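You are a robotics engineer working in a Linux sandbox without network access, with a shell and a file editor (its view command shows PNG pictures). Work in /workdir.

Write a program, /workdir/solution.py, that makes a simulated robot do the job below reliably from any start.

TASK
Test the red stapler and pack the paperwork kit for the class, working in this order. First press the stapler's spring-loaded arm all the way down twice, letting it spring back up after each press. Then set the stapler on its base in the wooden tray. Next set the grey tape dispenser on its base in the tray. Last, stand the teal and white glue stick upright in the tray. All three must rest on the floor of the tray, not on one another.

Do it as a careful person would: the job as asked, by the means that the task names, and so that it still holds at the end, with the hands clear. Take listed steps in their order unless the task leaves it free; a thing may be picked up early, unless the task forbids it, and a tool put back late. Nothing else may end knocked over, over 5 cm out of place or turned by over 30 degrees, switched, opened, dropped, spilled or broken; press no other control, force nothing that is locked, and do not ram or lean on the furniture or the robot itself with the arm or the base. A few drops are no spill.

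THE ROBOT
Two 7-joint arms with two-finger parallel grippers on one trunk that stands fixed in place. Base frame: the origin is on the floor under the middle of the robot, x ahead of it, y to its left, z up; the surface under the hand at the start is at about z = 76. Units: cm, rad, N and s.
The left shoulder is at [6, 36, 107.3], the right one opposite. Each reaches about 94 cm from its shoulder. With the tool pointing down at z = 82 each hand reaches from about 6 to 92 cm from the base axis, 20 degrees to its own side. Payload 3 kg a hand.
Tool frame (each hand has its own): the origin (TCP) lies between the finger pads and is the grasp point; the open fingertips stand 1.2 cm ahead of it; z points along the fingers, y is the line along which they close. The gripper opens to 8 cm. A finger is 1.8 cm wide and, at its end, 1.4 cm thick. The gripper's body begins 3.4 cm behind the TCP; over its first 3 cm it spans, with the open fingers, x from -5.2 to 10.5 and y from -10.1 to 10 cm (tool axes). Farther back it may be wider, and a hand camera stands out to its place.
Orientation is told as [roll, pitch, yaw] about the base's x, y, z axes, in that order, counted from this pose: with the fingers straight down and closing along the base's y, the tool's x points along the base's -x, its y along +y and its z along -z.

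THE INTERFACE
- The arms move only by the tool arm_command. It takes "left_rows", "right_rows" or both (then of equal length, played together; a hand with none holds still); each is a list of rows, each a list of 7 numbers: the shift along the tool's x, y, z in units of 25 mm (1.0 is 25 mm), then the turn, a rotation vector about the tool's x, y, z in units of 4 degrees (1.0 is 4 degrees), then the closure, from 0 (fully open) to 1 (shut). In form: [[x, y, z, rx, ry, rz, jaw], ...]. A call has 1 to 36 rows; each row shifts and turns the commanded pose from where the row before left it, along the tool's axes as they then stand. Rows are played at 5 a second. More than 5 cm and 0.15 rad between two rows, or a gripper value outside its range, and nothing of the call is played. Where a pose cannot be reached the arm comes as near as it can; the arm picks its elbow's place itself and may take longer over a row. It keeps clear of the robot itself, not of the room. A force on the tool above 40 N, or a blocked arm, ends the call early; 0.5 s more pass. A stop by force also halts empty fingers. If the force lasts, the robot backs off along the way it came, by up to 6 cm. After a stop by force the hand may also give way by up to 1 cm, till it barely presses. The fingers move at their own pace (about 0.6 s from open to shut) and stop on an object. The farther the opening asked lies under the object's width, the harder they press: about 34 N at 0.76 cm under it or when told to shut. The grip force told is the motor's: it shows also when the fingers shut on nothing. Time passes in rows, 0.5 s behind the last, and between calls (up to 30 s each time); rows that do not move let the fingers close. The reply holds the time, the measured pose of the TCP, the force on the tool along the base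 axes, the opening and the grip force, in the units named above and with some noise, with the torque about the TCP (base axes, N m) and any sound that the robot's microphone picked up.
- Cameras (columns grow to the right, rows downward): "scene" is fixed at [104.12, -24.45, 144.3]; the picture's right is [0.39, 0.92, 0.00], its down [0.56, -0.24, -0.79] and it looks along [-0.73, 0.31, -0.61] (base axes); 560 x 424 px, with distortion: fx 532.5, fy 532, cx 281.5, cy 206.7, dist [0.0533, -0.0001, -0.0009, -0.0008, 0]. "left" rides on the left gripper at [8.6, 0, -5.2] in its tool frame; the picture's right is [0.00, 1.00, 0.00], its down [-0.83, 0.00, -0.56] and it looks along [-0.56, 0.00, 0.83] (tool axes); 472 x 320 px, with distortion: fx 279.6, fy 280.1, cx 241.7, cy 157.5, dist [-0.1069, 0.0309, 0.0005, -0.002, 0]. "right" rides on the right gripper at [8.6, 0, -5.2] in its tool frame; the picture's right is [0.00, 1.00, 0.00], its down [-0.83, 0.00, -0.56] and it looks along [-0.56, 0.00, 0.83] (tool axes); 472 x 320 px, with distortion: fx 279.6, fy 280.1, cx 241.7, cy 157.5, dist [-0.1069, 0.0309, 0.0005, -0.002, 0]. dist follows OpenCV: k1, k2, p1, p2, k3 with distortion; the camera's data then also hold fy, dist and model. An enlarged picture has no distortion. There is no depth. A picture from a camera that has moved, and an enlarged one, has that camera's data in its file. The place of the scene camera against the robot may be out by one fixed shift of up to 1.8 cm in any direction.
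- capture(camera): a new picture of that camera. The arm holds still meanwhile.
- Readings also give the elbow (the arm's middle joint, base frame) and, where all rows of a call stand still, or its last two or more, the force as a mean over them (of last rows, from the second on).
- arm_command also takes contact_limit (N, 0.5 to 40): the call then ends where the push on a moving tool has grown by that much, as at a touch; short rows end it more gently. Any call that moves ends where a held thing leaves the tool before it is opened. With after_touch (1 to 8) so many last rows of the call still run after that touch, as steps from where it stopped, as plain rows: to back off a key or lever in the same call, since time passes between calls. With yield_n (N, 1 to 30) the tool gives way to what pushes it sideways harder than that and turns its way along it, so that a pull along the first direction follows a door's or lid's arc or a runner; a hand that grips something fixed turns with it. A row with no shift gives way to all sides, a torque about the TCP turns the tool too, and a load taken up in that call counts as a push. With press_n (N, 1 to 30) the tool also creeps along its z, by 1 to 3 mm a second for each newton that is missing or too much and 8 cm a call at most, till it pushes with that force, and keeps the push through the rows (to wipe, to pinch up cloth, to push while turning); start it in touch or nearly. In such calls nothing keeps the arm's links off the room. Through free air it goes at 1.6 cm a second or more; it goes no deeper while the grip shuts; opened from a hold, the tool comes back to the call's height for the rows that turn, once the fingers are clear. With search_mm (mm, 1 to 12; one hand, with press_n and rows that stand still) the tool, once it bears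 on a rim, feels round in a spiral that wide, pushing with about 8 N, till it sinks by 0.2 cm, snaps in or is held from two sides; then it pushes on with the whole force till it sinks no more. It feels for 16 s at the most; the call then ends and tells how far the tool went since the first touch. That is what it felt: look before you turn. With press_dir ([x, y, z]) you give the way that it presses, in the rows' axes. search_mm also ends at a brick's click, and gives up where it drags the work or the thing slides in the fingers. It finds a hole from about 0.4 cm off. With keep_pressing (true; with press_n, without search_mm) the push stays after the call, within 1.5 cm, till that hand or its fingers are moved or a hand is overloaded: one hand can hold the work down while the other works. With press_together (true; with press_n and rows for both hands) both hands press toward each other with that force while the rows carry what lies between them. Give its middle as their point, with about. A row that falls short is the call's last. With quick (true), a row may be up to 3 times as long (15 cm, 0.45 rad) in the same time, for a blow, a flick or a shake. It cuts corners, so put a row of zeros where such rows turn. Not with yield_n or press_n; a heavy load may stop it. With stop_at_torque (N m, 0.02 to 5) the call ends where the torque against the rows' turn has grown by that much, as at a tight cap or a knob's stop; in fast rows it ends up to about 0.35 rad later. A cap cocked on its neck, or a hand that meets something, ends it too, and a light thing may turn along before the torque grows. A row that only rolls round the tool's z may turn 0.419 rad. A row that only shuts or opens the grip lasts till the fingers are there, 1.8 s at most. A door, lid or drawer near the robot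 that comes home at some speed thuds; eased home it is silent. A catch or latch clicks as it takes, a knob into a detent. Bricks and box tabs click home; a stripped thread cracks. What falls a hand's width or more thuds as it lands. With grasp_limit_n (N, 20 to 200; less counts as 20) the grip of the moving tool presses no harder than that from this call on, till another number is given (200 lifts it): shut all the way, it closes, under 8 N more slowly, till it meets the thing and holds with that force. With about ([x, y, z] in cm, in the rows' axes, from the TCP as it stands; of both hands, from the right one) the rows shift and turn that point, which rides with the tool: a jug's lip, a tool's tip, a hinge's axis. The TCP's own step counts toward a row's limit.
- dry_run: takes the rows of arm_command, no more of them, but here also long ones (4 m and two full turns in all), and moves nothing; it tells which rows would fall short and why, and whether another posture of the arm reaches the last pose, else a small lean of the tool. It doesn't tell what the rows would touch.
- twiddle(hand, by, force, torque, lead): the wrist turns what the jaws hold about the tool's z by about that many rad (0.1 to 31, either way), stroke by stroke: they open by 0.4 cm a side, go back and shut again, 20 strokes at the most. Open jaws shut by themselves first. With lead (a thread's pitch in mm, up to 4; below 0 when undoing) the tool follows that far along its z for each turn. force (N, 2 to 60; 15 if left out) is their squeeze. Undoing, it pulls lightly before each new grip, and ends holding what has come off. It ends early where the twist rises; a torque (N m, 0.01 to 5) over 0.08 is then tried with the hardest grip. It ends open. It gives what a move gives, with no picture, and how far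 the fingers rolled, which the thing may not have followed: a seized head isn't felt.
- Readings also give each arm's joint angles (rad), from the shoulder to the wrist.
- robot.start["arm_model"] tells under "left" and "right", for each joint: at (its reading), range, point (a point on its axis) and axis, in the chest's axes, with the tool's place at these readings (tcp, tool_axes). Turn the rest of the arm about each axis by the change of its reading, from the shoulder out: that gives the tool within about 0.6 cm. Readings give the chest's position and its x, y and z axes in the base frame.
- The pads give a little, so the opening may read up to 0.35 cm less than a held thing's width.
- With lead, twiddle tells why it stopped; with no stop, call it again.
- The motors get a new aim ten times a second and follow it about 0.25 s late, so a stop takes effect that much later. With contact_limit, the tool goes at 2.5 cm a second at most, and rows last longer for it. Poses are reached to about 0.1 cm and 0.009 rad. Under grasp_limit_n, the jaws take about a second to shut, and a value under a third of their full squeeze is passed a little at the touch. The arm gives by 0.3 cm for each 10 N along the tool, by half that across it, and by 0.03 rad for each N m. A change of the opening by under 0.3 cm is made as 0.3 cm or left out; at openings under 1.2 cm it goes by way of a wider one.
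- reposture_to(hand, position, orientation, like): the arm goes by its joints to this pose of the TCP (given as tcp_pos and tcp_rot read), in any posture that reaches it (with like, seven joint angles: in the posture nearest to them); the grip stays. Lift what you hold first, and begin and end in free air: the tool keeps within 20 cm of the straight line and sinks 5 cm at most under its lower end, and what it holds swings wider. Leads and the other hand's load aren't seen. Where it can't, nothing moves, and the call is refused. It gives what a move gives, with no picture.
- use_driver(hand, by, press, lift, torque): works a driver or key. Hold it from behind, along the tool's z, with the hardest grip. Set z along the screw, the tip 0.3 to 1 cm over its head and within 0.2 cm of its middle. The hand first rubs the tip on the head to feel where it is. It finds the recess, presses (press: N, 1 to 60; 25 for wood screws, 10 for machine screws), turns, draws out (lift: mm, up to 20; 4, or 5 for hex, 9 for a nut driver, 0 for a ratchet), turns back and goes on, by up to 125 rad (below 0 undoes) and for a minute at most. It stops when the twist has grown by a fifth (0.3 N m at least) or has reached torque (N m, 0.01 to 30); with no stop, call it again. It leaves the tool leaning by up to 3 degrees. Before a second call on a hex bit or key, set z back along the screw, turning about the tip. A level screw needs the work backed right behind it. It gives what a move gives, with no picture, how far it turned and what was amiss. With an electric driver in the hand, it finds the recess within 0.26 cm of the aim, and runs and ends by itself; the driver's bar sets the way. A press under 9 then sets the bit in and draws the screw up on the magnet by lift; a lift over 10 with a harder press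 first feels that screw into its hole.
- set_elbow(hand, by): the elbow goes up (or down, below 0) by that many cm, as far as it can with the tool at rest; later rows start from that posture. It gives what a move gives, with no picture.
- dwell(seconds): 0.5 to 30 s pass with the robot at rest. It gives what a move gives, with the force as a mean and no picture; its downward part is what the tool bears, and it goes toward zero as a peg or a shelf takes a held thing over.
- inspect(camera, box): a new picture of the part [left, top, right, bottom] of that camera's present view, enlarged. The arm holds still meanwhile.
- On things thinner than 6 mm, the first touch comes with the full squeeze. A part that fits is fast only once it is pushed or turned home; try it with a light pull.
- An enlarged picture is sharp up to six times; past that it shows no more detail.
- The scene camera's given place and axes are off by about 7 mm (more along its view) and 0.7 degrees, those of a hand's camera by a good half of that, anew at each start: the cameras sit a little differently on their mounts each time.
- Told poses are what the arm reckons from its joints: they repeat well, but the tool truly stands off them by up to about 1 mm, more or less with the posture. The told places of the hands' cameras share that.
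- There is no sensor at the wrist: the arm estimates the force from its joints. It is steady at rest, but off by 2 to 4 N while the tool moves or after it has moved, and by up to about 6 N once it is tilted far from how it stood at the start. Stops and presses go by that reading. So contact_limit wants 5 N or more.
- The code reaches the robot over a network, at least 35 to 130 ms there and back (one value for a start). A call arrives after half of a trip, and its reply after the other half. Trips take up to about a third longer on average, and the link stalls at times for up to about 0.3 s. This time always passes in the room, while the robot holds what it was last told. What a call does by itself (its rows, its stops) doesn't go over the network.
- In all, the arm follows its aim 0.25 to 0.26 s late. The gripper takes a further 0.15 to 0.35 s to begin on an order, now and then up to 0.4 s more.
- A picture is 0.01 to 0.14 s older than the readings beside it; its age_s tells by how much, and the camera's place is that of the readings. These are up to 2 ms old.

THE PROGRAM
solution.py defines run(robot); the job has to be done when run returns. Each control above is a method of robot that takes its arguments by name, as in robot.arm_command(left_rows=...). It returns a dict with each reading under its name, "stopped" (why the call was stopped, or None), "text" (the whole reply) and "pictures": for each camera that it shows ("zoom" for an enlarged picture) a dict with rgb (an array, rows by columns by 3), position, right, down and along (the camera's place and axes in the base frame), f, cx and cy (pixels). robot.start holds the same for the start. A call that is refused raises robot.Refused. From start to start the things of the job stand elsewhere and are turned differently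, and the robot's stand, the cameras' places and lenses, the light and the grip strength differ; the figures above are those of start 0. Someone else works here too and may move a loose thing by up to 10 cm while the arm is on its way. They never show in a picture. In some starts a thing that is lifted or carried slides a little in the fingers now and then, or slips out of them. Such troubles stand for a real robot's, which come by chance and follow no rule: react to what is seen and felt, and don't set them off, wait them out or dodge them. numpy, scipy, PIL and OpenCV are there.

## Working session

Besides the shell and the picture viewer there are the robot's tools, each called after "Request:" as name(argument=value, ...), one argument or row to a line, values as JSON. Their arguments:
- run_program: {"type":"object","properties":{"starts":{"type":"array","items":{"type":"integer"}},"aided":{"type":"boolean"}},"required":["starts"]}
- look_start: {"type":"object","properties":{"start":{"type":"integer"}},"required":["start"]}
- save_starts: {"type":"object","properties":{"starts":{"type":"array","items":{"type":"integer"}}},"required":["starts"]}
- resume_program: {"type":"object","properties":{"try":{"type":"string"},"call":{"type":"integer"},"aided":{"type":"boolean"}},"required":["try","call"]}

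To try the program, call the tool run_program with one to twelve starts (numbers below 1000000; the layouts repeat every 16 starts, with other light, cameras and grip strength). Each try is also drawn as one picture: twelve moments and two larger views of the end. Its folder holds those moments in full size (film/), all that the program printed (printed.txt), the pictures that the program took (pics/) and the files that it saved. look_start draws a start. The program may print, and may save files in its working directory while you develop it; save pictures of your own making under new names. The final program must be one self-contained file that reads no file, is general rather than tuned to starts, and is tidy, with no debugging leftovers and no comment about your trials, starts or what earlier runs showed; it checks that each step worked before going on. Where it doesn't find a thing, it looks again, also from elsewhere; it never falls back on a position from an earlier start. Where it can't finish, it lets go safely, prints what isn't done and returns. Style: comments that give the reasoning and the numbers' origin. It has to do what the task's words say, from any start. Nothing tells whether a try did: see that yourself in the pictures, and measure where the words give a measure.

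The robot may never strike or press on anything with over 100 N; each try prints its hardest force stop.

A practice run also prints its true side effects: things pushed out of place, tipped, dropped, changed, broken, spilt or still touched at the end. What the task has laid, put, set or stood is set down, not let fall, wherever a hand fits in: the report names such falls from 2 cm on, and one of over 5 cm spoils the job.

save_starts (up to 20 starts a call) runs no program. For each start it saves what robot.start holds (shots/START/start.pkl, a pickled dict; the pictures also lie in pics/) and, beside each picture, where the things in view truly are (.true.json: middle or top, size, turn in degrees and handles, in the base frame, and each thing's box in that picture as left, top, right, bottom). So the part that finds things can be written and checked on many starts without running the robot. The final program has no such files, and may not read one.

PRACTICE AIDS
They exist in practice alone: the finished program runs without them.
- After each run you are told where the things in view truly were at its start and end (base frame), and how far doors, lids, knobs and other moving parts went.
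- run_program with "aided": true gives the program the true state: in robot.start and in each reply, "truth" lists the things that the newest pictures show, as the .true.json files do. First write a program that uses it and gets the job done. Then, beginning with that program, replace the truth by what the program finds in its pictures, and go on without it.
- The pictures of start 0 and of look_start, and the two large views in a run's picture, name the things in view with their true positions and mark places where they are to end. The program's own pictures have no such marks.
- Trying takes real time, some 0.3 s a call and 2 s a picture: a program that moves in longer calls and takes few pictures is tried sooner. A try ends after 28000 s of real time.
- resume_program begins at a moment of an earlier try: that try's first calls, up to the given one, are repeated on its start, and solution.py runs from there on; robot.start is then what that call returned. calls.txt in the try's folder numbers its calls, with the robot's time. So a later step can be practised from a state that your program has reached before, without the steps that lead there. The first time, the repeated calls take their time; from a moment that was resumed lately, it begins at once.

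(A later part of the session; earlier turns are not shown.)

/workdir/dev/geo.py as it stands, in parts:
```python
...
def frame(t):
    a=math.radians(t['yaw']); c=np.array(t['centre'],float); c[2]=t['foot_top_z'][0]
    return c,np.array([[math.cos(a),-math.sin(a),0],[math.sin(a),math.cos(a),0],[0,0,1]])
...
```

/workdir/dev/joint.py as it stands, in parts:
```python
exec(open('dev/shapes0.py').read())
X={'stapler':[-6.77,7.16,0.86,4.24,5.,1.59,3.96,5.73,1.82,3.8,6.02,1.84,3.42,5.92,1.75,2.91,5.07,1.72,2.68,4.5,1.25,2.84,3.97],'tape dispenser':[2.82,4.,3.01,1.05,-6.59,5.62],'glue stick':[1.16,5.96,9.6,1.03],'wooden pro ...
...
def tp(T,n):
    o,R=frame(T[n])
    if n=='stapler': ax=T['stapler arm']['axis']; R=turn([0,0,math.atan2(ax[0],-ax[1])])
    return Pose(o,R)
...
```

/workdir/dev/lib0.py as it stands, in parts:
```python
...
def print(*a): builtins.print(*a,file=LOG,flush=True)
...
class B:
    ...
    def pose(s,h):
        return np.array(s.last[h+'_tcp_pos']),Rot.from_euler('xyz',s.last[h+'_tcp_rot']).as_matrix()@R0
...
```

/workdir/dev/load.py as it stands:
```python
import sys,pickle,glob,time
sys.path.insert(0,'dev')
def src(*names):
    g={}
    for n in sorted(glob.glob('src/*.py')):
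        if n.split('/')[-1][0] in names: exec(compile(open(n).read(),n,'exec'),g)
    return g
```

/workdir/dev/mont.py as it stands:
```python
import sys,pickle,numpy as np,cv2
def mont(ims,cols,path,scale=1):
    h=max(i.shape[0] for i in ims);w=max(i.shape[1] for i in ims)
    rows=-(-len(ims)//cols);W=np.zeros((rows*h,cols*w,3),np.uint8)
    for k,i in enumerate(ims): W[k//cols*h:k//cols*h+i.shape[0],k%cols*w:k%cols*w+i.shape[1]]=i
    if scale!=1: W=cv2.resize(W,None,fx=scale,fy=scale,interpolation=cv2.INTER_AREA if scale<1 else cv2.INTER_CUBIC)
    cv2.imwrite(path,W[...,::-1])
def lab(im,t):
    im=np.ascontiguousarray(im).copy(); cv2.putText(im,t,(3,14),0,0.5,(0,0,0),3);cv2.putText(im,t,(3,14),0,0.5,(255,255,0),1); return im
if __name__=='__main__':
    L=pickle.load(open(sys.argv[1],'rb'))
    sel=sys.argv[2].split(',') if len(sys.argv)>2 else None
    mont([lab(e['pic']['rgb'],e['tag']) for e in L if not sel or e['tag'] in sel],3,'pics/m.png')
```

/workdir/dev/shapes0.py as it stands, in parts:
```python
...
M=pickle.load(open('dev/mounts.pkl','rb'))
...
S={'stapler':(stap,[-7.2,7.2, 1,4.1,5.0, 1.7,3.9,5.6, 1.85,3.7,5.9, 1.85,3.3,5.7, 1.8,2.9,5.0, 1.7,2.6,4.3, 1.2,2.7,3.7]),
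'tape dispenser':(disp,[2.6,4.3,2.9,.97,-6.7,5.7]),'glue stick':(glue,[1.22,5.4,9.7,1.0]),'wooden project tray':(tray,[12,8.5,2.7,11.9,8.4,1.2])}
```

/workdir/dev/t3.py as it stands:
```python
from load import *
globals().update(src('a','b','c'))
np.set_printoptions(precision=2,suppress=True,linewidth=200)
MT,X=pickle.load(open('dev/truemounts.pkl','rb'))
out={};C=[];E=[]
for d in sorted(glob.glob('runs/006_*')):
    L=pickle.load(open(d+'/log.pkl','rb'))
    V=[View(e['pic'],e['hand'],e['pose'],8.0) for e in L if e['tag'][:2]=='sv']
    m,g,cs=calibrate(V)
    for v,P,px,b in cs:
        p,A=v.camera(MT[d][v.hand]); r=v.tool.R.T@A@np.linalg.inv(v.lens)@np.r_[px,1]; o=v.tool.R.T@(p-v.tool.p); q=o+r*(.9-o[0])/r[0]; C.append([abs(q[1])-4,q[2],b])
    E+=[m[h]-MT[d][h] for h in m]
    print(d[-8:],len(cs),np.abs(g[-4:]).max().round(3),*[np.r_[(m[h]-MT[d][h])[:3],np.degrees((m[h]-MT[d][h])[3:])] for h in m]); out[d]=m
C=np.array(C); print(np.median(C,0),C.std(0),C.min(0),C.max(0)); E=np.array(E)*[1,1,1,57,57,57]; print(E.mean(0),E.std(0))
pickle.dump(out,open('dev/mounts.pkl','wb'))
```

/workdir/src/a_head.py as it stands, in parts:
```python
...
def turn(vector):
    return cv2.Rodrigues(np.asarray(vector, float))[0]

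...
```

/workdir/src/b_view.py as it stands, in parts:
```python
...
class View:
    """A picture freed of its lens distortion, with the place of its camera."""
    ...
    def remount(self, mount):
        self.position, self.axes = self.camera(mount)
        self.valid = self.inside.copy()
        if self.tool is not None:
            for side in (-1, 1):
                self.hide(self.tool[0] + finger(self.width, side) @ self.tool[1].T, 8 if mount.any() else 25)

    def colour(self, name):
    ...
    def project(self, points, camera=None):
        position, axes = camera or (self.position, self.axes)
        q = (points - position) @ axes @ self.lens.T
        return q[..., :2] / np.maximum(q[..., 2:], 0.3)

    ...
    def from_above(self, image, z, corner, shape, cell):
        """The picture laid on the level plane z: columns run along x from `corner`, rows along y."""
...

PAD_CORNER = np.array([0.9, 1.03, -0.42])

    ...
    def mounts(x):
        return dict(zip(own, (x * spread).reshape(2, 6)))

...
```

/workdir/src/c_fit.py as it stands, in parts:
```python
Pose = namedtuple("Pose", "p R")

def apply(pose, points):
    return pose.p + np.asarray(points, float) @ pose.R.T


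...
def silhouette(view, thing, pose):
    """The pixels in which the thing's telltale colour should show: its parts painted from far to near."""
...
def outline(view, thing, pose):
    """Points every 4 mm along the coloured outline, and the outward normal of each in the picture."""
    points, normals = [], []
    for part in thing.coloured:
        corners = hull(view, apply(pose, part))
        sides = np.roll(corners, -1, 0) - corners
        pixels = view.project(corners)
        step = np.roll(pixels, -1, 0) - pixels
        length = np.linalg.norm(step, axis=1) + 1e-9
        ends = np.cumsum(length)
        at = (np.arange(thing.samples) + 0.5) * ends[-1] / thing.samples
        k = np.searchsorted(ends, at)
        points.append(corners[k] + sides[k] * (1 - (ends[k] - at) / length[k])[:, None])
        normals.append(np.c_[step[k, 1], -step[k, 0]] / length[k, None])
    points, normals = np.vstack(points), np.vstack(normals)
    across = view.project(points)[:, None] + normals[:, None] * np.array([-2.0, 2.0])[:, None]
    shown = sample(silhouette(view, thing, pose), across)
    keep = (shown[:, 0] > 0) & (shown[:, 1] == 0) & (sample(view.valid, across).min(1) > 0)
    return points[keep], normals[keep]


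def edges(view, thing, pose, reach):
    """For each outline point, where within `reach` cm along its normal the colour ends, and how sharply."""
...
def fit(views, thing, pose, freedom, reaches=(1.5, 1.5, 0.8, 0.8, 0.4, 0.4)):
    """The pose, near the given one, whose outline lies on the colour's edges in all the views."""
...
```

View /workdir/pics/m.png

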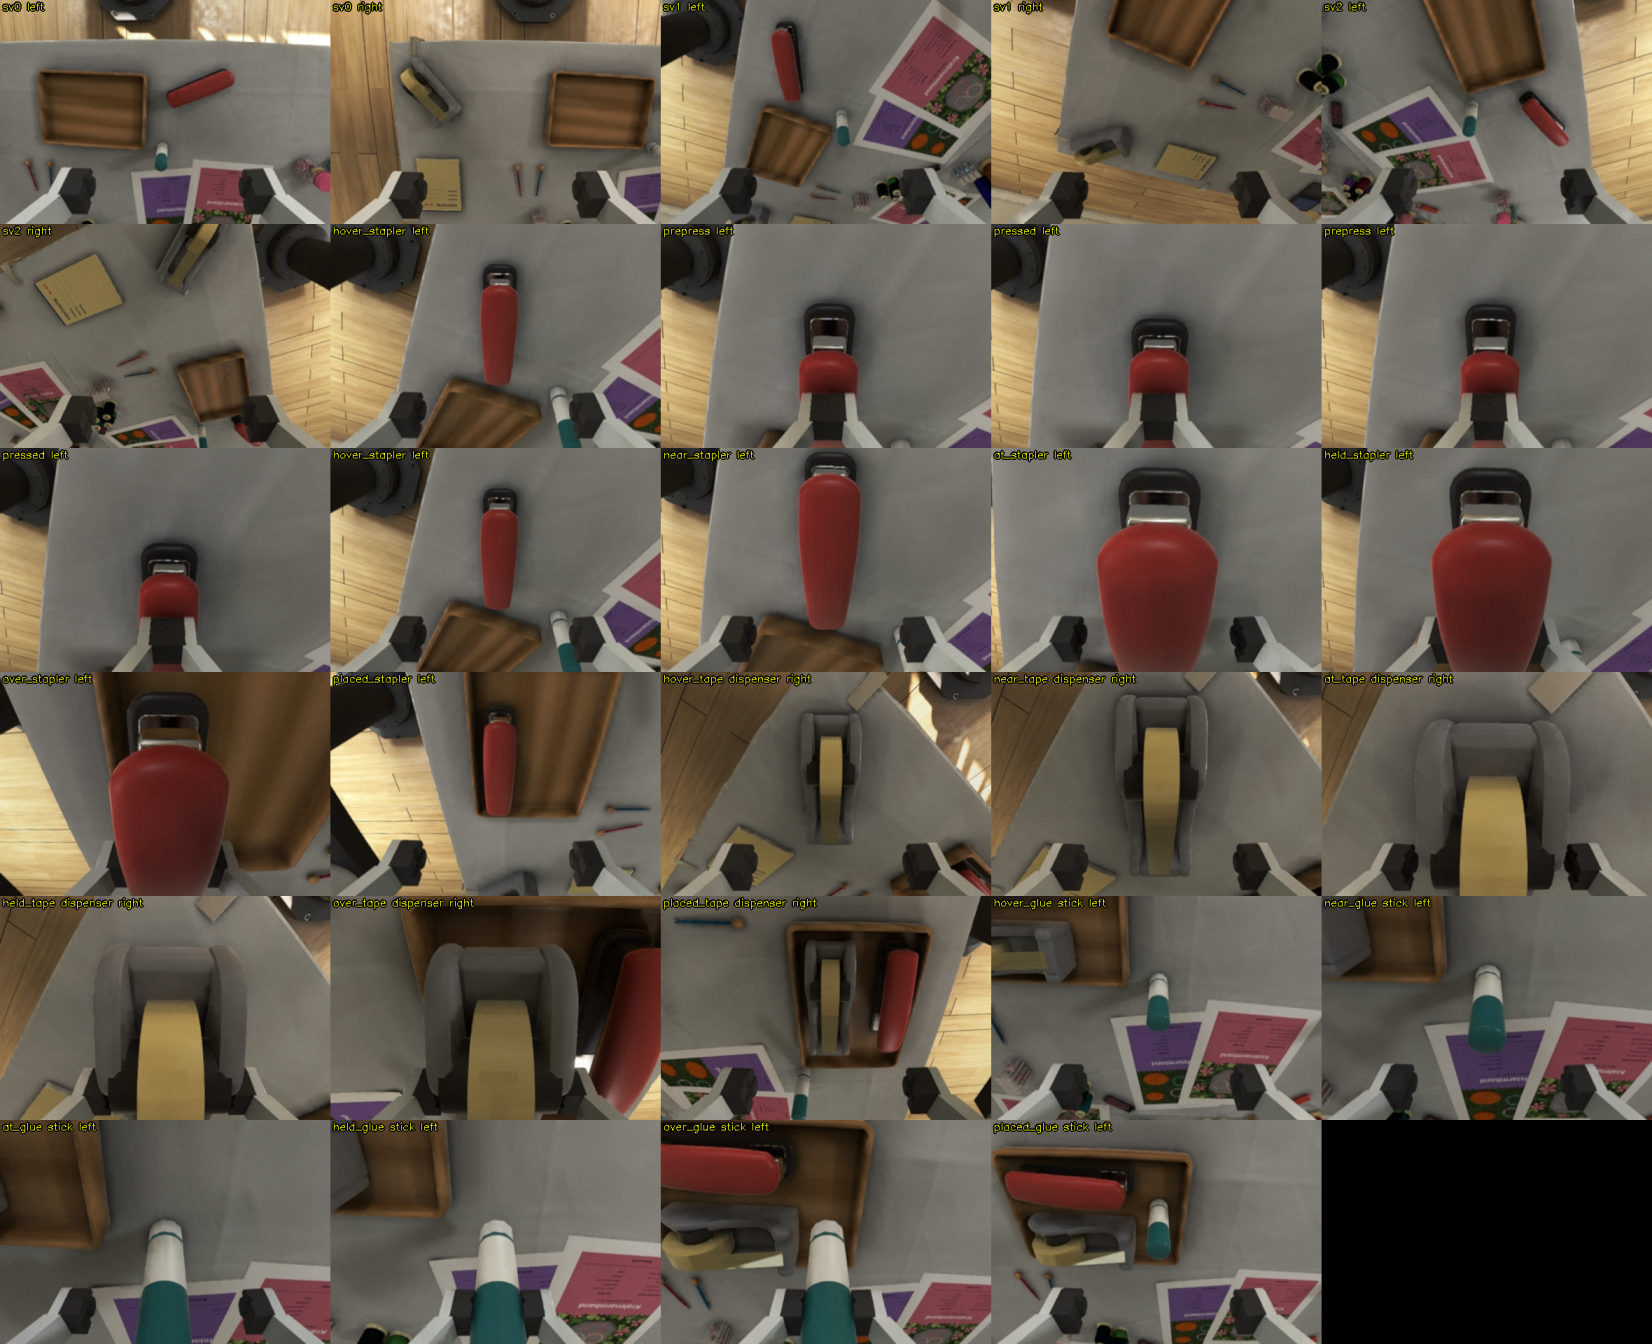

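```bash
cd /workdir && for s in 16 20 12; do echo == $s; grep -v '^left \[\|^right \[' runs/006_start$s/trace.txt | cut -c1-260; done; grep -h "held\|LOST\|MOVED" runs/005_start0/printed.txt | cut -c1-220 | head -20
```

```text
== 16
  TEXT 16 heard: thud
press [0.2, -1.1, 0.6] [56.25 22.3  81.61] [-2.7, -4.1, 14.8] 9.0 19.5 : [5.4, -36.2, 139.99]|left joints allow a turn about the tool's z of: [3.316, -3.665]|chest position: [-0.05, -0.03, 107.31]|chest axes: [[1.0, 0.0, 0.0003], [0.0, 1.0, 0.0002], [-0.0003, 
short left [56.1 22.5 85. ] [55.99 22.66 84.29]
up [55.99 22.66 84.29]
  TEXT 22 heard: thud
press [-1.9, -1.3, -0.6] [56.3  22.27 81.6 ] [-3.2, -3.4, 15.0] 9.0 24.7 : [5.4, -36.2, 139.99]|left joints allow a turn about the tool's z of: [3.491, -3.665]|chest position: [-0.05, -0.03, 107.31]|chest axes: [[1.0, 0.0, 0.0004], [0.0, 1.0, 0.0002], [-0.0004
short left [56.1 22.5 85. ] [56.06 22.68 84.25]
up [56.06 22.68 84.25]
 held 35 37.0 stapler [-0.06 -0.    2.4 ] tilt 0 z [76.0, 79.2] w 3.54 36.5
set stapler 0.63 [76.6, 79.9] 0
 held 60 67.2 tape dispenser [-1.27  0.01  0.47] tilt 0 z [76.0, 83.2] w 5.8 37.4
set tape dispenser 0.59 [76.6, 83.8] 0
 held 85 97.4 glue stick [-0.22 -0.06  2.25] tilt 0 z [76.0, 85.7] w 2.39 36.6
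 held 89 100.4 glue stick [-0.27 -0.02  9.47] tilt 0 z [76.0, 85.7] w 0.0 28.9
  TEXT 89 stopped in row 4 (left hand): the held thing left the tool; the commanded pose is now the measured one
LOST glue stick {'name': 'glue stick', 'centre': [67.2, 12.2, 80.8], 'size': [2.5, 2.4, 9.7], 'yaw': -76.0, 'tilt': 0, 'foot_top_z': [76.0, 85.7]}
 held 102 112.4 glue stick [-0.07  0.02  2.46] tilt 0 z [76.0, 85.7] w 2.39 36.7
set glue stick 0.64 [76.6, 86.3] 0
== 20
  TEXT 16 heard: thud
press [-0.9, 0.0, 0.2] [55.03 33.91 81.61] [-6.6, -1.3, 15.6] 9.0 19.0 : [5.4, -35.9, 139.99]|left joints allow a turn about the tool's z of: [4.887, -2.443]|chest position: [-0.06, -0.02, 107.28]|chest axes: [[1.0, 0.0, 0.0004], [0.0, 1.0, 0.0002], [-0.0004, 
short left [55.2 34.  85. ] [55.2  34.13 84.39]
up [55.2  34.13 84.39]
  TEXT 22 heard: thud
press [-1.3, -0.5, -0.7] [55.18 33.97 81.57] [-8.7, -1.5, 15.9] 9.0 24.4 : [5.4, -35.9, 139.99]|left joints allow a turn about the tool's z of: [4.887, -2.443]|chest position: [-0.07, -0.02, 107.28]|chest axes: [[1.0, 0.0, 0.0005], [0.0, 1.0, 0.0002], [-0.0005
short left [55.2 34.  85. ] [55.15 34.13 84.31]
up [55.15 34.13 84.31]
 held 35 36.3 stapler [-0.03  0.03  2.42] tilt 0 z [76.0, 79.2] w 3.54 39.8
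 held 37 38.4 stapler [ 0.33 -0.    6.41] tilt 0 z [76.0, 79.2] w 0.0 31.4
  TEXT 37 stopped in row 2 (left hand): the held thing left the tool; the commanded pose is now the measured one
LOST stapler {'name': 'stapler', 'centre': [59.2, 35.7, 77.6], 'size': [15.0, 3.8, 3.2], 'yaw': 23.0, 'tilt': 0, 'foot_top_z': [76.0, 79.2]}
 held 51 51.0 stapler [-0.03 -0.03  2.42] tilt 0 z [76.0, 79.2] w 3.54 39.8
 held 55 54.3 stapler [0.28 1.57 6.48] tilt 0 z [76.0, 79.2] w 2.53 0.1
  TEXT 55 stopped in row 4 (left hand): the held thing left the tool; the commanded pose is now the measured one
LOST stapler {'name': 'stapler', 'centre': [56.6, 31.0, 77.6], 'size': [15.0, 3.8, 3.2], 'yaw': 12.0, 'tilt': 0, 'foot_top_z': [76.0, 79.2]}
 held 69 70.8 tape dispenser [ 1.09 -0.03  0.41] tilt 0 z [76.0, 83.2] w 5.79 39.9
set tape dispenser 0.53 [76.6, 83.8] 0
 held 94 100.2 glue stick [ 0.03 -0.02  2.32] tilt 1 z [76.0, 85.7] w 2.38 39.7
 held 95 101.2 glue stick [ 0.04 -0.02  4.32] tilt 0 z [76.0, 85.7] w 2.38 39.9
set glue stick 2.51 [76.6, 86.3] 0
== 12
 MOVED 13 15.5 stapler [55.3, 24.3, 77.6] -6.0 -> [55.3, 32.1, 77.6] 27.0 0 hands [50.8, 24.77, 85.01] [49.97, -29.99, 104.07]
 MOVED 14 16.3 stapler [55.3, 32.1, 77.6] 27.0 -> [55.3, 32.9, 77.6] 30.0 0 hands [50.77, 24.76, 83.38] [49.97, -29.99, 104.07]
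press [-0.6, 0.6, 0.1] [50.83 24.67 77.65] [-2.0, -1.2, 2.5] 5.1 19.0 : [5.29, -35.71, 140.01]|left joints allow a turn about the tool's z of: [4.538, -2.793]|chest position: [0.0, 0.01, 107.3]|chest axes: [[1.0, 0.0, 0.0001], [0.0, 1.0, 0.0], [-0.0001, 0.0, 1
up [50.74 24.92 84.83]
press [-0.4, -0.2, 0.5] [50.92 24.74 77.72] [-2.2, 0.8, 4.7] 4.8 24.6 : [5.29, -35.71, 140.01]|left joints allow a turn about the tool's z of: [4.538, -2.793]|chest position: [0.01, 0.01, 107.3]|chest axes: [[1.0, 0.0, 0.0001], [0.0, 1.0, 0.0], [-0.0001, 0.0, 
up [50.82 24.8  84.88]
 held 35 37.8 stapler [-0.1   0.    2.33] tilt 0 z [76.0, 79.2] w 3.55 29.4
set stapler 0.55 [76.6, 79.9] 1
 held 60 68.9 tape dispenser [-1.24 -0.04  0.57] tilt 0 z [76.0, 83.2] w 5.82 29.5
set tape dispenser 0.67 [76.6, 83.8] 0
 held 85 99.5 glue stick [0.07 0.07 2.31] tilt 1 z [76.0, 85.8] w 2.43 29.6
set glue stick 0.52 [76.6, 86.3] 1
 held 16 24.6 stapler [-0.21  0.08  2.05] tilt 2 z [76.0, 79.3] w 3.55 34.2
 held 40 55.9 tape dispenser [-1.26 -0.04  0.53] tilt 0 z [76.0, 83.2] w 5.8 34.1
 held 45 60.9 tape dispenser [-0.96 -0.09  4.51] tilt 0 z [76.0, 83.2] w 3.8 0.1
  TEXT 45 stopped in row 3 (right hand): the held thing left the tool; the commanded pose is now the measured one
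LOST tape dispenser {'name': 'tape dispenser', 'centre': [45.4, -16.1, 79.6], 'size': [15.0, 5.8, 7.2], 'yaw': -117.0, 'tilt': 0, 'foot_top_z': [76.0, 83.2]}
 held 57 73.7 tape dispenser [-1.18 -0.06  0.56] tilt 0 z [76.0, 83.2] w 5.8 34.1
 held 81 103.3 glue stick [-0.09 -0.05  2.31] tilt 0 z [76.0, 85.7] w 2.39 34.1
```

```bash
cd /workdir && ls runs/006_start20; sed -n 28,75p runs/006_start20/calls.txt | cut -c1-200; grep -h " held" runs/006_start*/trace.txt | awk '{print}' | cut -c1-120 | head -70
```

```text
calls.txt
film
film.png
log.pkl
pics
printed.txt
solution.py
trace.txt
28 29.7 s arm_command
29 29.8 s capture
30 30.9 s arm_command
31 31.0 s capture
32 33.9 s arm_command
33 34.0 s capture
34 35.5 s arm_command
35 36.3 s arm_command
36 37.2 s arm_command
37 38.4 s arm_command
38 38.5 s capture
39 40.0 s dwell
40 41.4 s arm_command
41 41.5 s capture
42 41.5 s capture
43 42.9 s arm_command
44 43.8 s arm_command
45 43.9 s capture
46 45.1 s arm_command
47 45.1 s capture
48 48.1 s arm_command
49 48.1 s capture
50 50.2 s arm_command
51 51.0 s arm_command
52 51.9 s arm_command
53 52.9 s arm_command
54 52.9 s capture
55 54.3 s arm_command
56 55.9 s dwell
57 57.2 s arm_command
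58 57.2 s capture
59 57.3 s capture
60 59.3 s arm_command
61 60.4 s arm_command
62 63.6 s arm_command
63 63.6 s capture
64 64.8 s arm_command
65 64.9 s capture
66 67.8 s arm_command
67 67.9 s capture
68 69.9 s arm_command
69 70.8 s arm_command
70 71.8 s arm_command
71 72.7 s arm_command
72 72.8 s capture
73 74.0 s arm_command
74 75.1 s arm_command
75 76.4 s arm_command
 held 35 36.2 stapler [-0.04 -0.01  2.43] tilt 0 z [76.0, 79.2] w 3.56 20.7
 held 60 64.3 tape dispenser [1.12 0.09 0.52] tilt 0 z [76.0, 83.2] w 5.81 19.9
 held 85 97.5 glue stick [-0.06  0.11  2.51] tilt 0 z [76.0, 85.7] w 2.41 19.5
 held 35 36.4 stapler [0.03 0.02 2.5 ] tilt 1 z [76.0, 79.2] w 3.53 40.1
 held 60 68.5 tape dispenser [ 1.13 -0.01  0.61] tilt 0 z [76.0, 83.2] w 5.79 41.2
 held 85 98.9 glue stick [-0.04 -0.01  2.43] tilt 1 z [76.0, 85.7] w 2.42 41.0
 held 35 37.8 stapler [-0.1   0.    2.33] tilt 0 z [76.0, 79.2] w 3.55 29.4
 held 60 68.9 tape dispenser [-1.24 -0.04  0.57] tilt 0 z [76.0, 83.2] w 5.82 29.5
 held 85 99.5 glue stick [0.07 0.07 2.31] tilt 1 z [76.0, 85.8] w 2.43 29.6
 held 35 35.5 stapler [0.06 0.04 2.42] tilt 0 z [76.0, 79.2] w 3.53 27.8
 held 60 67.5 tape dispenser [1.11 0.01 0.59] tilt 0 z [76.0, 83.2] w 5.81 28.0
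 held 85 96.5 glue stick [ 0.02 -0.02  2.36] tilt 0 z [76.0, 85.7] w 2.42 27.5
 held 35 37.0 stapler [-0.06 -0.    2.4 ] tilt 0 z [76.0, 79.2] w 3.54 36.5
 held 60 67.2 tape dispenser [-1.27  0.01  0.47] tilt 0 z [76.0, 83.2] w 5.8 37.4
 held 85 97.4 glue stick [-0.22 -0.06  2.25] tilt 0 z [76.0, 85.7] w 2.39 36.6
 held 89 100.4 glue stick [-0.27 -0.02  9.47] tilt 0 z [76.0, 85.7] w 0.0 28.9
  TEXT 89 stopped in row 4 (left hand): the held thing left the tool; the commanded pose is now the measured one
 held 102 112.4 glue stick [-0.07  0.02  2.46] tilt 0 z [76.0, 85.7] w 2.39 36.7
 held 35 36.5 stapler [ 0.01 -0.03  2.47] tilt 0 z [76.0, 79.2] w 3.53 31.0
 held 60 67.2 tape dispenser [-1.26 -0.03  0.5 ] tilt 0 z [76.0, 83.2] w 5.8 31.0
 held 85 96.8 glue stick [-0.01  0.04  2.37] tilt 0 z [76.0, 85.7] w 2.44 30.5
 held 35 38.2 stapler [ 0.01 -0.04  2.47] tilt 0 z [76.0, 79.2] w 3.53 27.5
 held 60 71.8 tape dispenser [-1.26 -0.01  0.42] tilt 0 z [76.0, 83.2] w 5.81 28.2
 held 85 102.5 glue stick [-0.01 -0.08  2.27] tilt 1 z [76.0, 85.8] w 2.38 28.0
 held 35 36.3 stapler [-0.03  0.03  2.42] tilt 0 z [76.0, 79.2] w 3.54 39.8
 held 37 38.4 stapler [ 0.33 -0.    6.41] tilt 0 z [76.0, 79.2] w 0.0 31.4
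  TEXT 37 stopped in row 2 (left hand): the held thing left the tool; the commanded pose is now the measured one
 held 51 51.0 stapler [-0.03 -0.03  2.42] tilt 0 z [76.0, 79.2] w 3.54 39.8
 held 55 54.3 stapler [0.28 1.57 6.48] tilt 0 z [76.0, 79.2] w 2.53 0.1
  TEXT 55 stopped in row 4 (left hand): the held thing left the tool; the commanded pose is now the measured one
 held 69 70.8 tape dispenser [ 1.09 -0.03  0.41] tilt 0 z [76.0, 83.2] w 5.79 39.9
 held 94 100.2 glue stick [ 0.03 -0.02  2.32] tilt 1 z [76.0, 85.7] w 2.38 39.7
 held 95 101.2 glue stick [ 0.04 -0.02  4.32] tilt 0 z [76.0, 85.7] w 2.38 39.9
 held 35 37.5 stapler [-0.01 -0.05  2.41] tilt 1 z [76.0, 79.3] w 3.54 37.1
 held 60 68.1 tape dispenser [-1.25  0.14  0.52] tilt 1 z [76.0, 83.4] w 5.8 37.9
 held 85 98.9 glue stick [ 0.15 -0.04  2.37] tilt 0 z [76.0, 85.7] w 2.38 38.9
 held 35 37.1 stapler [-0.01 -0.04  2.47] tilt 1 z [76.0, 79.3] w 3.54 40.1
 held 60 68.0 tape dispenser [-1.31 -0.02  0.57] tilt 0 z [76.0, 83.2] w 5.8 40.1
 held 85 100.7 glue stick [0.01 0.07 2.29] tilt 1 z [76.0, 85.8] w 2.38 40.2
```

```bash
cd /workdir && sed -i 's/PAD_CORNER = np.array(\[0.9, 1.03, -0.42\])/PAD_CORNER = np.array([0.9, 0.97, -0.43])/' src/b_view.py && time python3 dev/t3.py | tail -3 && cat > dev/shape2.py <<'E'
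exec(open('dev/shapes0.py').read())
X={'stapler':[-6.77,7.16,0.86,4.24,5.,1.59,3.96,5.73,1.82,3.8,6.02,1.84,3.42,5.92,1.75,2.91,5.07,1.72,2.68,4.5,1.25,2.84,3.97],'tape dispenser':[2.82,4.,3.01,1.05,-6.59,5.62],'glue stick':[1.16,5.96,9.6,1.03],'wooden project tray':[12.05,8.58,2.4,11.94,8.35,1.24]}
X={k:np.array(v) for k,v in X.items()}; X0={k:np.array(S[k][1],float) for k in S}
D=[]
for d in M:
    for e in pickle.load(open(d+'/log.pkl','rb')):
        if e['hand']!='scene' and e['tag'].startswith(('sv','hover','near','at_')):
            v=View(e['pic'],e['hand'],e['pose'],8.0); v.remount(M[d][e['hand']]); v.colour('red'); v.rgb=v.rgb.astype(np.uint8); v.d=d; D.append((v,e['truth'],e['tag']))
def tp(T,n):
    o,R=frame(T[n])
    if n=='stapler': ax=T['stapler arm']['axis']; R=turn([0,0,math.atan2(ax[0],-ax[1])])
    return Pose(o,R)
def uses(v,T,t): return [n for n in S if (t[:2]=='sv' or n in t) and np.linalg.norm(np.array(T[n]['centre'][:2])-v.position[:2])<40]
for rnd in range(4):
    for n,(f,_) in S.items():
        x=X[n]; U=[(v,tp(T,n)) for v,T,t in D if n in uses(v,T,t)]
        th=f(x); J=[];r=[];W=[]; ths=[f(x+.05*np.eye(len(x))[i]) for i in range(len(x))]
        for v,p in U:
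            e=edges(v,th,p,.4)
            if e is None: continue
            P,N,o,s,dp=e; uv=v.project(P)
            def sup(t): return np.array([(v.project(apply(p,q))@N.T).max(0) for q in t.coloured])
            s0=sup(th); k=np.abs(s0-(uv*N).sum(1)).argmin(0); ii=np.arange(len(k))
            J.append(np.array([(sup(t)-s0)[k,ii]/.05 for t in ths]).T*(dp/280)[:,None]); r.append(o*dp/280); W.append(s*(25/np.maximum(dp,20))**2*(dp>4))
        J,r,W=np.vstack(J),np.concatenate(r),np.concatenate(W); w=W/(1+(r/.15)**2)**2
        X[n]=x+np.linalg.solve(J.T@(J*w[:,None])+6*np.eye(len(x)),J.T@(r*w)-6*(x-X0[n]))
        if rnd==3: print(n,X[n],'mad',np.median(np.abs(r[W>.2])).round(3))
E
time python3 dev/shape2.py
```

```text
6_start9 4 0.018 [ 0.09  0.23  0.21  0.22 -0.12 -0.08] [ 0.06 -0.16 -0.14 -0.08 -0.1   0.28]
[ 0.94 -0.44  1.13] [0.14 0.17 0.1 ] [ 0.59 -0.92  0.86] [ 1.24 -0.08  1.29]
[ 0.02 -0.04 -0.04 -0.09 -0.01 -0.01] [0.1  0.22 0.15 0.3  0.17 0.25]
stapler [-6.75  7.15  0.94  4.34  5.    1.51  4.03  5.66  1.81  3.84  6.23  1.81  3.43  5.98  1.79  2.9   5.    1.79  2.7   4.53  1.29  2.82  3.92] mad 0.094
tape dispenser [ 2.84  3.94  3.09  1.05 -6.63  5.54] mad 0.11
glue stick [1.17 5.86 9.55 1.  ] mad 0.068
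wooden project tray [12.    8.57  2.47 11.89  8.37  1.21] mad 0.101
real	0m7.881s
user	0m12.605s
sys	0m0.370s

real	0m8.830s
user	0m8.872s
sys	0m0.724s
```

```bash
cd /workdir && cat > src/d_things.py <<'E'
def circle(radius, count=20):
    angles = (np.arange(count) + 0.5) * 2 * math.pi / count
    return radius * np.c_[np.cos(angles), np.sin(angles)]


def extrude(profile, ys):
    return np.array([[x, y, z] for x, z in profile for y in ys])


Thing = namedtuple("Thing", "name size colour coloured plain patch ends")

STAPLER = Thing(
    "stapler", (15.0, 3.8, 6.0), "red",
    [np.array([[x, side * across * half, low + up * (high - low)]
               for x, half, low, high in ((-6.8, 0.9, 4.3, 5.0), (-6.6, 1.5, 4.0, 5.65), (-4.5, 1.8, 3.85, 6.1),
                                          (-1.0, 1.8, 3.45, 5.9), (3.0, 1.8, 2.9, 5.05), (6.2, 1.75, 2.7, 4.5),
                                          (7.15, 1.3, 2.8, 3.9))
               for across, up in ((1, 0), (1, 0.45), (0.85, 0.75), (0.5, 0.95), (0, 1)) for side in (-1, 1)])],
    [], (0.0, 14.0, 3.6, 4.6), 2)
DISPENSER = Thing(
    "tape dispenser", (15.0, 5.8, 7.2), "tape",
    [extrude(circle(3.05, 32) + [2.8, 4.0], (-1.05, 1.05)), extrude([(-6.6, 5.55), (2.3, 7.0)], (-1.05, 1.05))],
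    [extrude(profile, side * np.array(ys)) for side in (-1, 1) for profile, ys in (
        ([(-4, 0), (-4, 3.1), (2.8, 4.9), (7, 3.3), (7.4, 0)], (1.7, 2.8)), (circle(1.4, 12) + [2.8, 4.0], (1.05, 2.1)))],
    (-0.4, 12.4, 2.1, 6.2), 2)
GLUE = Thing(
    "glue stick", (2.4, 2.4, 9.7), "teal",
    [np.array([[x, y, z] for radius, z in ((1.17, 5.85), (1.17, 9.3), (1.0, 9.6)) for x, y in circle(radius)])],
    [], (0.0, 2.4, 2.4, 7.7), 1)
TRAY = Thing(
    "tray", (24.0, 17.0, 2.8), "wood",
    [np.array([[*(corner + np.sign(corner) * [x - 1.2, y - 1.2]), z]
               for x, y, z in ((12.0, 8.55, 2.5), (11.9, 8.4, 0.1)) for corner in circle(1.2, 16)])],
    [], (0.0, 24.0, 17.0, 2.0), 1)
E
cat > src/e_find.py <<'E'
def standing(x, y, yaw, z=TABLE):
    return Pose(np.array([x, y, z], float), turn([0, 0, yaw]))


def heading(pose):
    return math.atan2(pose.R[1, 0], pose.R[0, 0])


def agreement(views, thing, pose):
    """How well the views bear the pose out, from 0 to 1, and how many outlines' worth of it they show."""
    total = weight = shown = 0.0
    for view in views:
        found = edges(view, thing, pose, 0.8)
        if found is None:
            continue
        points, normals, offset, strength, depth = found
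        per_cm = view.lens[0, 0] / depth
        close = np.exp(-0.5 * (offset / np.hypot(0.2 * per_cm, 1.2)) ** 2)
        inside = (silhouette(view, thing, pose) > 0) & (view.valid > 0)
        filled = min(1.0, (view.colour(thing.colour)[inside] > 0.3).mean() / 0.8) if inside.any() else 0.0
        total += filled * (strength * close * per_cm).sum()
        weight += per_cm.sum()
        shown += len(points) / SAMPLES
    return total / max(weight, 1e-9), shown


def candidates(views, thing, count=4):
    corner, cell, shape = np.array([30.0, -70.0]), 0.5, (150, 290)
    middle, length, width, height = thing.patch
    layers = [view.from_above(view.colour(thing.colour), TABLE + height, corner, shape, cell) for view in views]
    heat = sum(layer * seen for layer, seen in layers) / (sum(seen for _, seen in layers) + 0.3)
    span = np.arange(-1, 1.001, 1 / math.ceil((math.hypot(length, width) / 2 + 2) / cell))
    x, y = np.meshgrid(*[span * (len(span) // 2) * cell] * 2)
    yaws = np.radians(np.arange(0, 180, 10 if length > width else 180))
    scores = []
    for yaw in yaws:
        out = np.maximum(abs(x * math.cos(yaw) + y * math.sin(yaw)) - length / 2,
                         abs(y * math.cos(yaw) - x * math.sin(yaw)) - width / 2)
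        inner, band = out <= 0, (out > 0.5) & (out < 2)
        scores.append(cv2.filter2D(heat, -1, inner / inner.sum() - band / band.sum(), borderType=cv2.BORDER_CONSTANT))
    best, which = np.max(scores, axis=0), np.argmax(scores, axis=0)
    for _ in range(count):
        _, score, _, (u, v) = cv2.minMaxLoc(best)
        if score < 0.1:
            break
        cv2.circle(best, (u, v), int(4 / cell), 0, -1)
        for yaw in yaws[which[v, u]] + math.pi * np.arange(thing.ends):
            yield standing(*(corner + cell * np.array([u, v]) - middle * np.array([math.cos(yaw), math.sin(yaw)])), yaw)
E
sed -i 's/thing.samples/SAMPLES/g; s/^Pose = namedtuple("Pose", "p R")/Pose = namedtuple("Pose", "p R")\nSAMPLES = 64/' src/c_fit.py
cat > dev/common.py <<'E'
from load import *
globals().update(src(*'abcde'))
from geo import frame
from mont import mont,lab
np.set_printoptions(precision=2,suppress=True,linewidth=200)
TN={'stapler':STAPLER,'tape dispenser':DISPENSER,'glue stick':GLUE,'wooden project tray':TRAY}
def wrapd(a,p=360): return (a+p/2)%p-p/2
def tp(T,n):
    o,R=frame(T[n])
    if n=='stapler' and 'stapler arm' in T: ax=T['stapler arm']['axis']; R=turn([0,0,math.atan2(ax[0],-ax[1])])
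    return Pose(o,R)
def err(p,q,th):
    d=(p.p-q.p)@q.R
    return np.r_[d[:2],0 if th is GLUE else wrapd(np.degrees(heading(p)-heading(q)),360 if th.ends==2 else 180)]
E
cat > dev/t5.py <<'E'
from common import *
M=pickle.load(open('dev/mounts.pkl','rb'))
for d in M:
    L=pickle.load(open(d+'/log.pkl','rb'))
    V=[View(e['pic'],e['hand'],e['pose'],8.0) for e in L if e['tag'][:2]=='sv']
    for v in V: v.remount(M[d][v.hand])
    T=L[5]['truth']; print(d)
    for n,th in TN.items():
        t=time.time(); out=[]
        for c in candidates(V,th):
            p=fit(V,th,c,[2,2,0,0,0,.3]); out.append((*agreement(V,th,p),err(p,tp(T,n),th)))
        out.sort(key=lambda o:-o[0])
        print('  ',n[:7],*['%.2f(%.1f)%s'%o for o in out[:3]],'t%.1f'%(time.time()-t))
E
python3 dev/t5.py
```

```text
runs/006_start10
   stapler 0.68(1.8)[-0.17 -0.32  1.27] 0.55(1.8)[  -0.24   -0.28 -171.73] 0.32(1.7)[4.38 0.25 5.2 ] t0.5
   tape di 0.73(4.8)[-0.02 -0.07 -1.31] 0.73(4.8)[ 0.01 -0.08 -1.33] 0.51(4.6)[  -1.13   -0.05 -177.81] t0.4
   glue st 0.83(5.6)[-0.07 -0.04  0.  ] 0.11(3.4)[-14.3 -13.8   0. ] 0.04(2.5)[ -9.68 -20.19   0.  ] t0.1
   wooden  0.92(3.8)[ 0.12  0.08 -0.12] 0.47(3.8)[-2.63  0.09 -0.08] 0.44(4.0)[ 4.32  0.08 -0.08] t0.2
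runs/006_start11
   stapler 0.92(3.1)[ 0.04  0.03 -0.16] 0.92(3.1)[ 0.09  0.03 -0.2 ] 0.79(2.9)[  0.01   0.04 175.68] t0.4
   tape di 0.62(4.8)[-0.19  0.05 -1.42] 0.61(4.8)[-0.28  0.05 -1.46] 0.44(4.5)[ -0.99   0.09 177.  ] t0.3
   glue st 0.90(4.0)[-0.01 -0.04  0.  ] 0.19(0.6)[ -3.88 -54.64   0.  ] 0.10(2.3)[-15.06   8.48   0.  ] t0.1
   wooden  0.87(4.3)[ 0.02 -0.04  0.13] 0.47(4.3)[ 2.52 -0.04  0.16] 0.46(4.3)[-1.79 -0.04 -0.21] t0.1
runs/006_start12
   stapler 0.74(3.3)[ 0.03 -0.11  0.29] 0.73(3.3)[-0.03 -0.11  0.37] 0.44(3.3)[  0.24  -0.15 178.46] t0.7
   tape di 0.77(4.4)[-0.    0.09 -0.21] 0.76(4.4)[ 0.03  0.09 -0.33] 0.37(4.4)[  -0.88   -0.06 -174.94] t0.5
   glue st 0.47(4.8)[ 0.06 -0.03  0.  ] 0.07(3.5)[ -5.42 -21.11   0.  ] 0.03(3.0)[  1.3  -18.49   0.  ] t0.1
   wooden  0.89(4.2)[-0.01  0.16  0.36] 0.48(4.1)[-3.15  0.14  0.64] 0.42(4.4)[3.28 0.19 0.46] t0.2
runs/006_start15
   stapler 0.74(3.6)[0.03 0.02 0.04] 0.74(3.6)[0.   0.02 0.04] 0.51(3.7)[ 1.8   0.01 -0.02] t0.6
   tape di 0.65(4.4)[0.08 0.04 0.08] 0.65(4.4)[0.15 0.04 0.08] 0.48(2.9)[  6.89 -25.43 -60.19] t0.4
   glue st 0.82(3.7)[-0.02  0.08  0.  ] 0.09(1.7)[19.8  71.14  0.  ] 0.07(0.6)[23.05 75.5   0.  ] t0.1
   wooden  0.90(4.6)[-0.14 -0.02  0.35] 0.48(4.6)[-1.97 -0.03  0.55] 0.46(4.5)[2.63 0.   0.35] t0.2
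runs/006_start16
   stapler 0.78(3.2)[-0.02  0.05 -0.62] 0.56(3.2)[   0.09   -0.02 -179.43] 0.54(3.3)[-1.27  0.05 -0.72] t0.5
   tape di 0.71(4.6)[-0.11  0.2   0.11] 0.48(4.5)[-2.    0.24  1.15] 0.42(4.8)[  -0.94    0.25 -178.54] t0.4
   glue st 0.93(4.8)[ 0.01 -0.06  0.  ] 0.18(2.2)[ 4.57 20.21  0.  ] 0.03(3.0)[10.76 16.89  0.  ] t0.1
   wooden  0.79(4.1)[-0.    0.2   0.36] 0.38(4.1)[-2.33  0.18  0.66] 0.36(4.3)[2.95 0.23 0.34] t0.2
runs/006_start17
   stapler 0.79(3.0)[ 0.03 -0.03 -0.28] 0.53(3.0)[  0.42  -0.   179.09] 0.50(3.0)[ 1.75 -0.05 -0.61] t0.5
   tape di 0.70(4.6)[-0.06 -0.18 -1.11] 0.55(4.6)[ -1.06  -0.2  178.85] 0.48(3.0)[ 5.1  26.06 89.8 ] t0.3
   glue st 0.92(4.4)[ 0.03 -0.07  0.  ] 0.18(1.7)[-29.94  25.2    0.  ] 0.12(2.1)[24.51 19.48  0.  ] t0.1
   wooden  0.86(4.5)[-0.06 -0.07 -0.12] 0.43(4.5)[-2.85 -0.08 -0.79] 0.40(4.5)[ 2.92 -0.09 -0.18] t0.1
runs/006_start19
   stapler 0.74(3.6)[ 0.28 -0.15 -0.18] 0.59(3.5)[-0.36 -0.17 -0.65] 0.56(3.6)[   0.21   -0.07 -179.58] t0.4
   tape di 0.76(4.7)[ 0.06 -0.23 -1.18] 0.59(5.0)[ -0.89  -0.26 179.18] 0.48(4.7)[ 2.53 -0.26 -0.33] t0.3
   glue st 0.64(5.0)[-0.    0.12  0.  ] 0.14(2.7)[-19.75  -7.08   0.  ] 0.10(3.1)[-24.91   5.99   0.  ] t0.1
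   wooden  0.77(4.4)[ 0.03  0.09 -0.55] 0.38(4.6)[-5.39  0.17 -1.29] 0.34(4.4)[ -3.42  -3.4  -89.66] t0.2
runs/006_start20
   stapler 0.77(3.3)[0.13 0.07 0.42] 0.53(3.3)[-0.93  0.07  0.34] 0.48(3.2)[ 2.33 -0.01 -0.71] t0.4
   tape di 0.68(4.7)[-0.1   0.12  1.97] 0.60(4.7)[  -0.58    0.13 -178.58] 0.52(4.2)[  -3.58    0.04 -177.27] t0.3
   glue st 0.84(3.8)[-0.13  0.06  0.  ] 0.12(2.0)[ 25.57 -25.67   0.  ] 0.05(1.7)[ 27.08 -22.17   0.  ] t0.1
   wooden  0.65(4.4)[-0.13  0.15 -0.37] 0.31(1.1)[-42.93 -18.67   3.7 ] 0.29(0.8)[-50.73 -19.19   3.55] t0.1
runs/006_start7
   stapler 0.81(3.1)[ 0.01 -0.27  0.23] 0.80(3.1)[-0.06 -0.27  0.31] 0.58(3.2)[ 1.66 -0.29  0.37] t0.4
   tape di 0.69(1.4)[0.39 0.38 1.79] 0.47(3.4)[-20.52  18.41 -55.87] 0.47(1.8)[  -0.69    0.34 -175.47] t0.3
   glue st 0.82(3.8)[-0.1   0.03  0.  ] 0.44(0.5)[81.39 13.19  0.  ] 0.14(1.5)[73.57 13.84  0.  ] t0.1
   wooden  0.85(4.5)[ 0.03 -0.14  0.64] 0.54(4.4)[-0.95 -0.15  0.53] 0.45(4.5)[ 3.43 -0.1   0.57] t0.1
runs/006_start9
   stapler 0.87(3.1)[ 0.09  0.08 -0.77] 0.64(3.2)[ 1.16  0.03 -0.83] 0.63(3.1)[  0.2    0.05 177.26] t0.4
   tape di 0.80(3.7)[ 0.16 -0.05 -0.41] 0.35(3.9)[-17.87  11.69 137.57] 0.34(4.3)[  -0.91   -0.12 -174.11] t0.3
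   glue st 0.78(3.7)[-0.03 -0.12  0.  ] t0.0
   wooden  0.94(4.6)[-0.06  0.05  0.12] 0.51(4.6)[1.88 0.05 0.11] 0.49(4.5)[-3.53  0.04  0.18] t0.2
```

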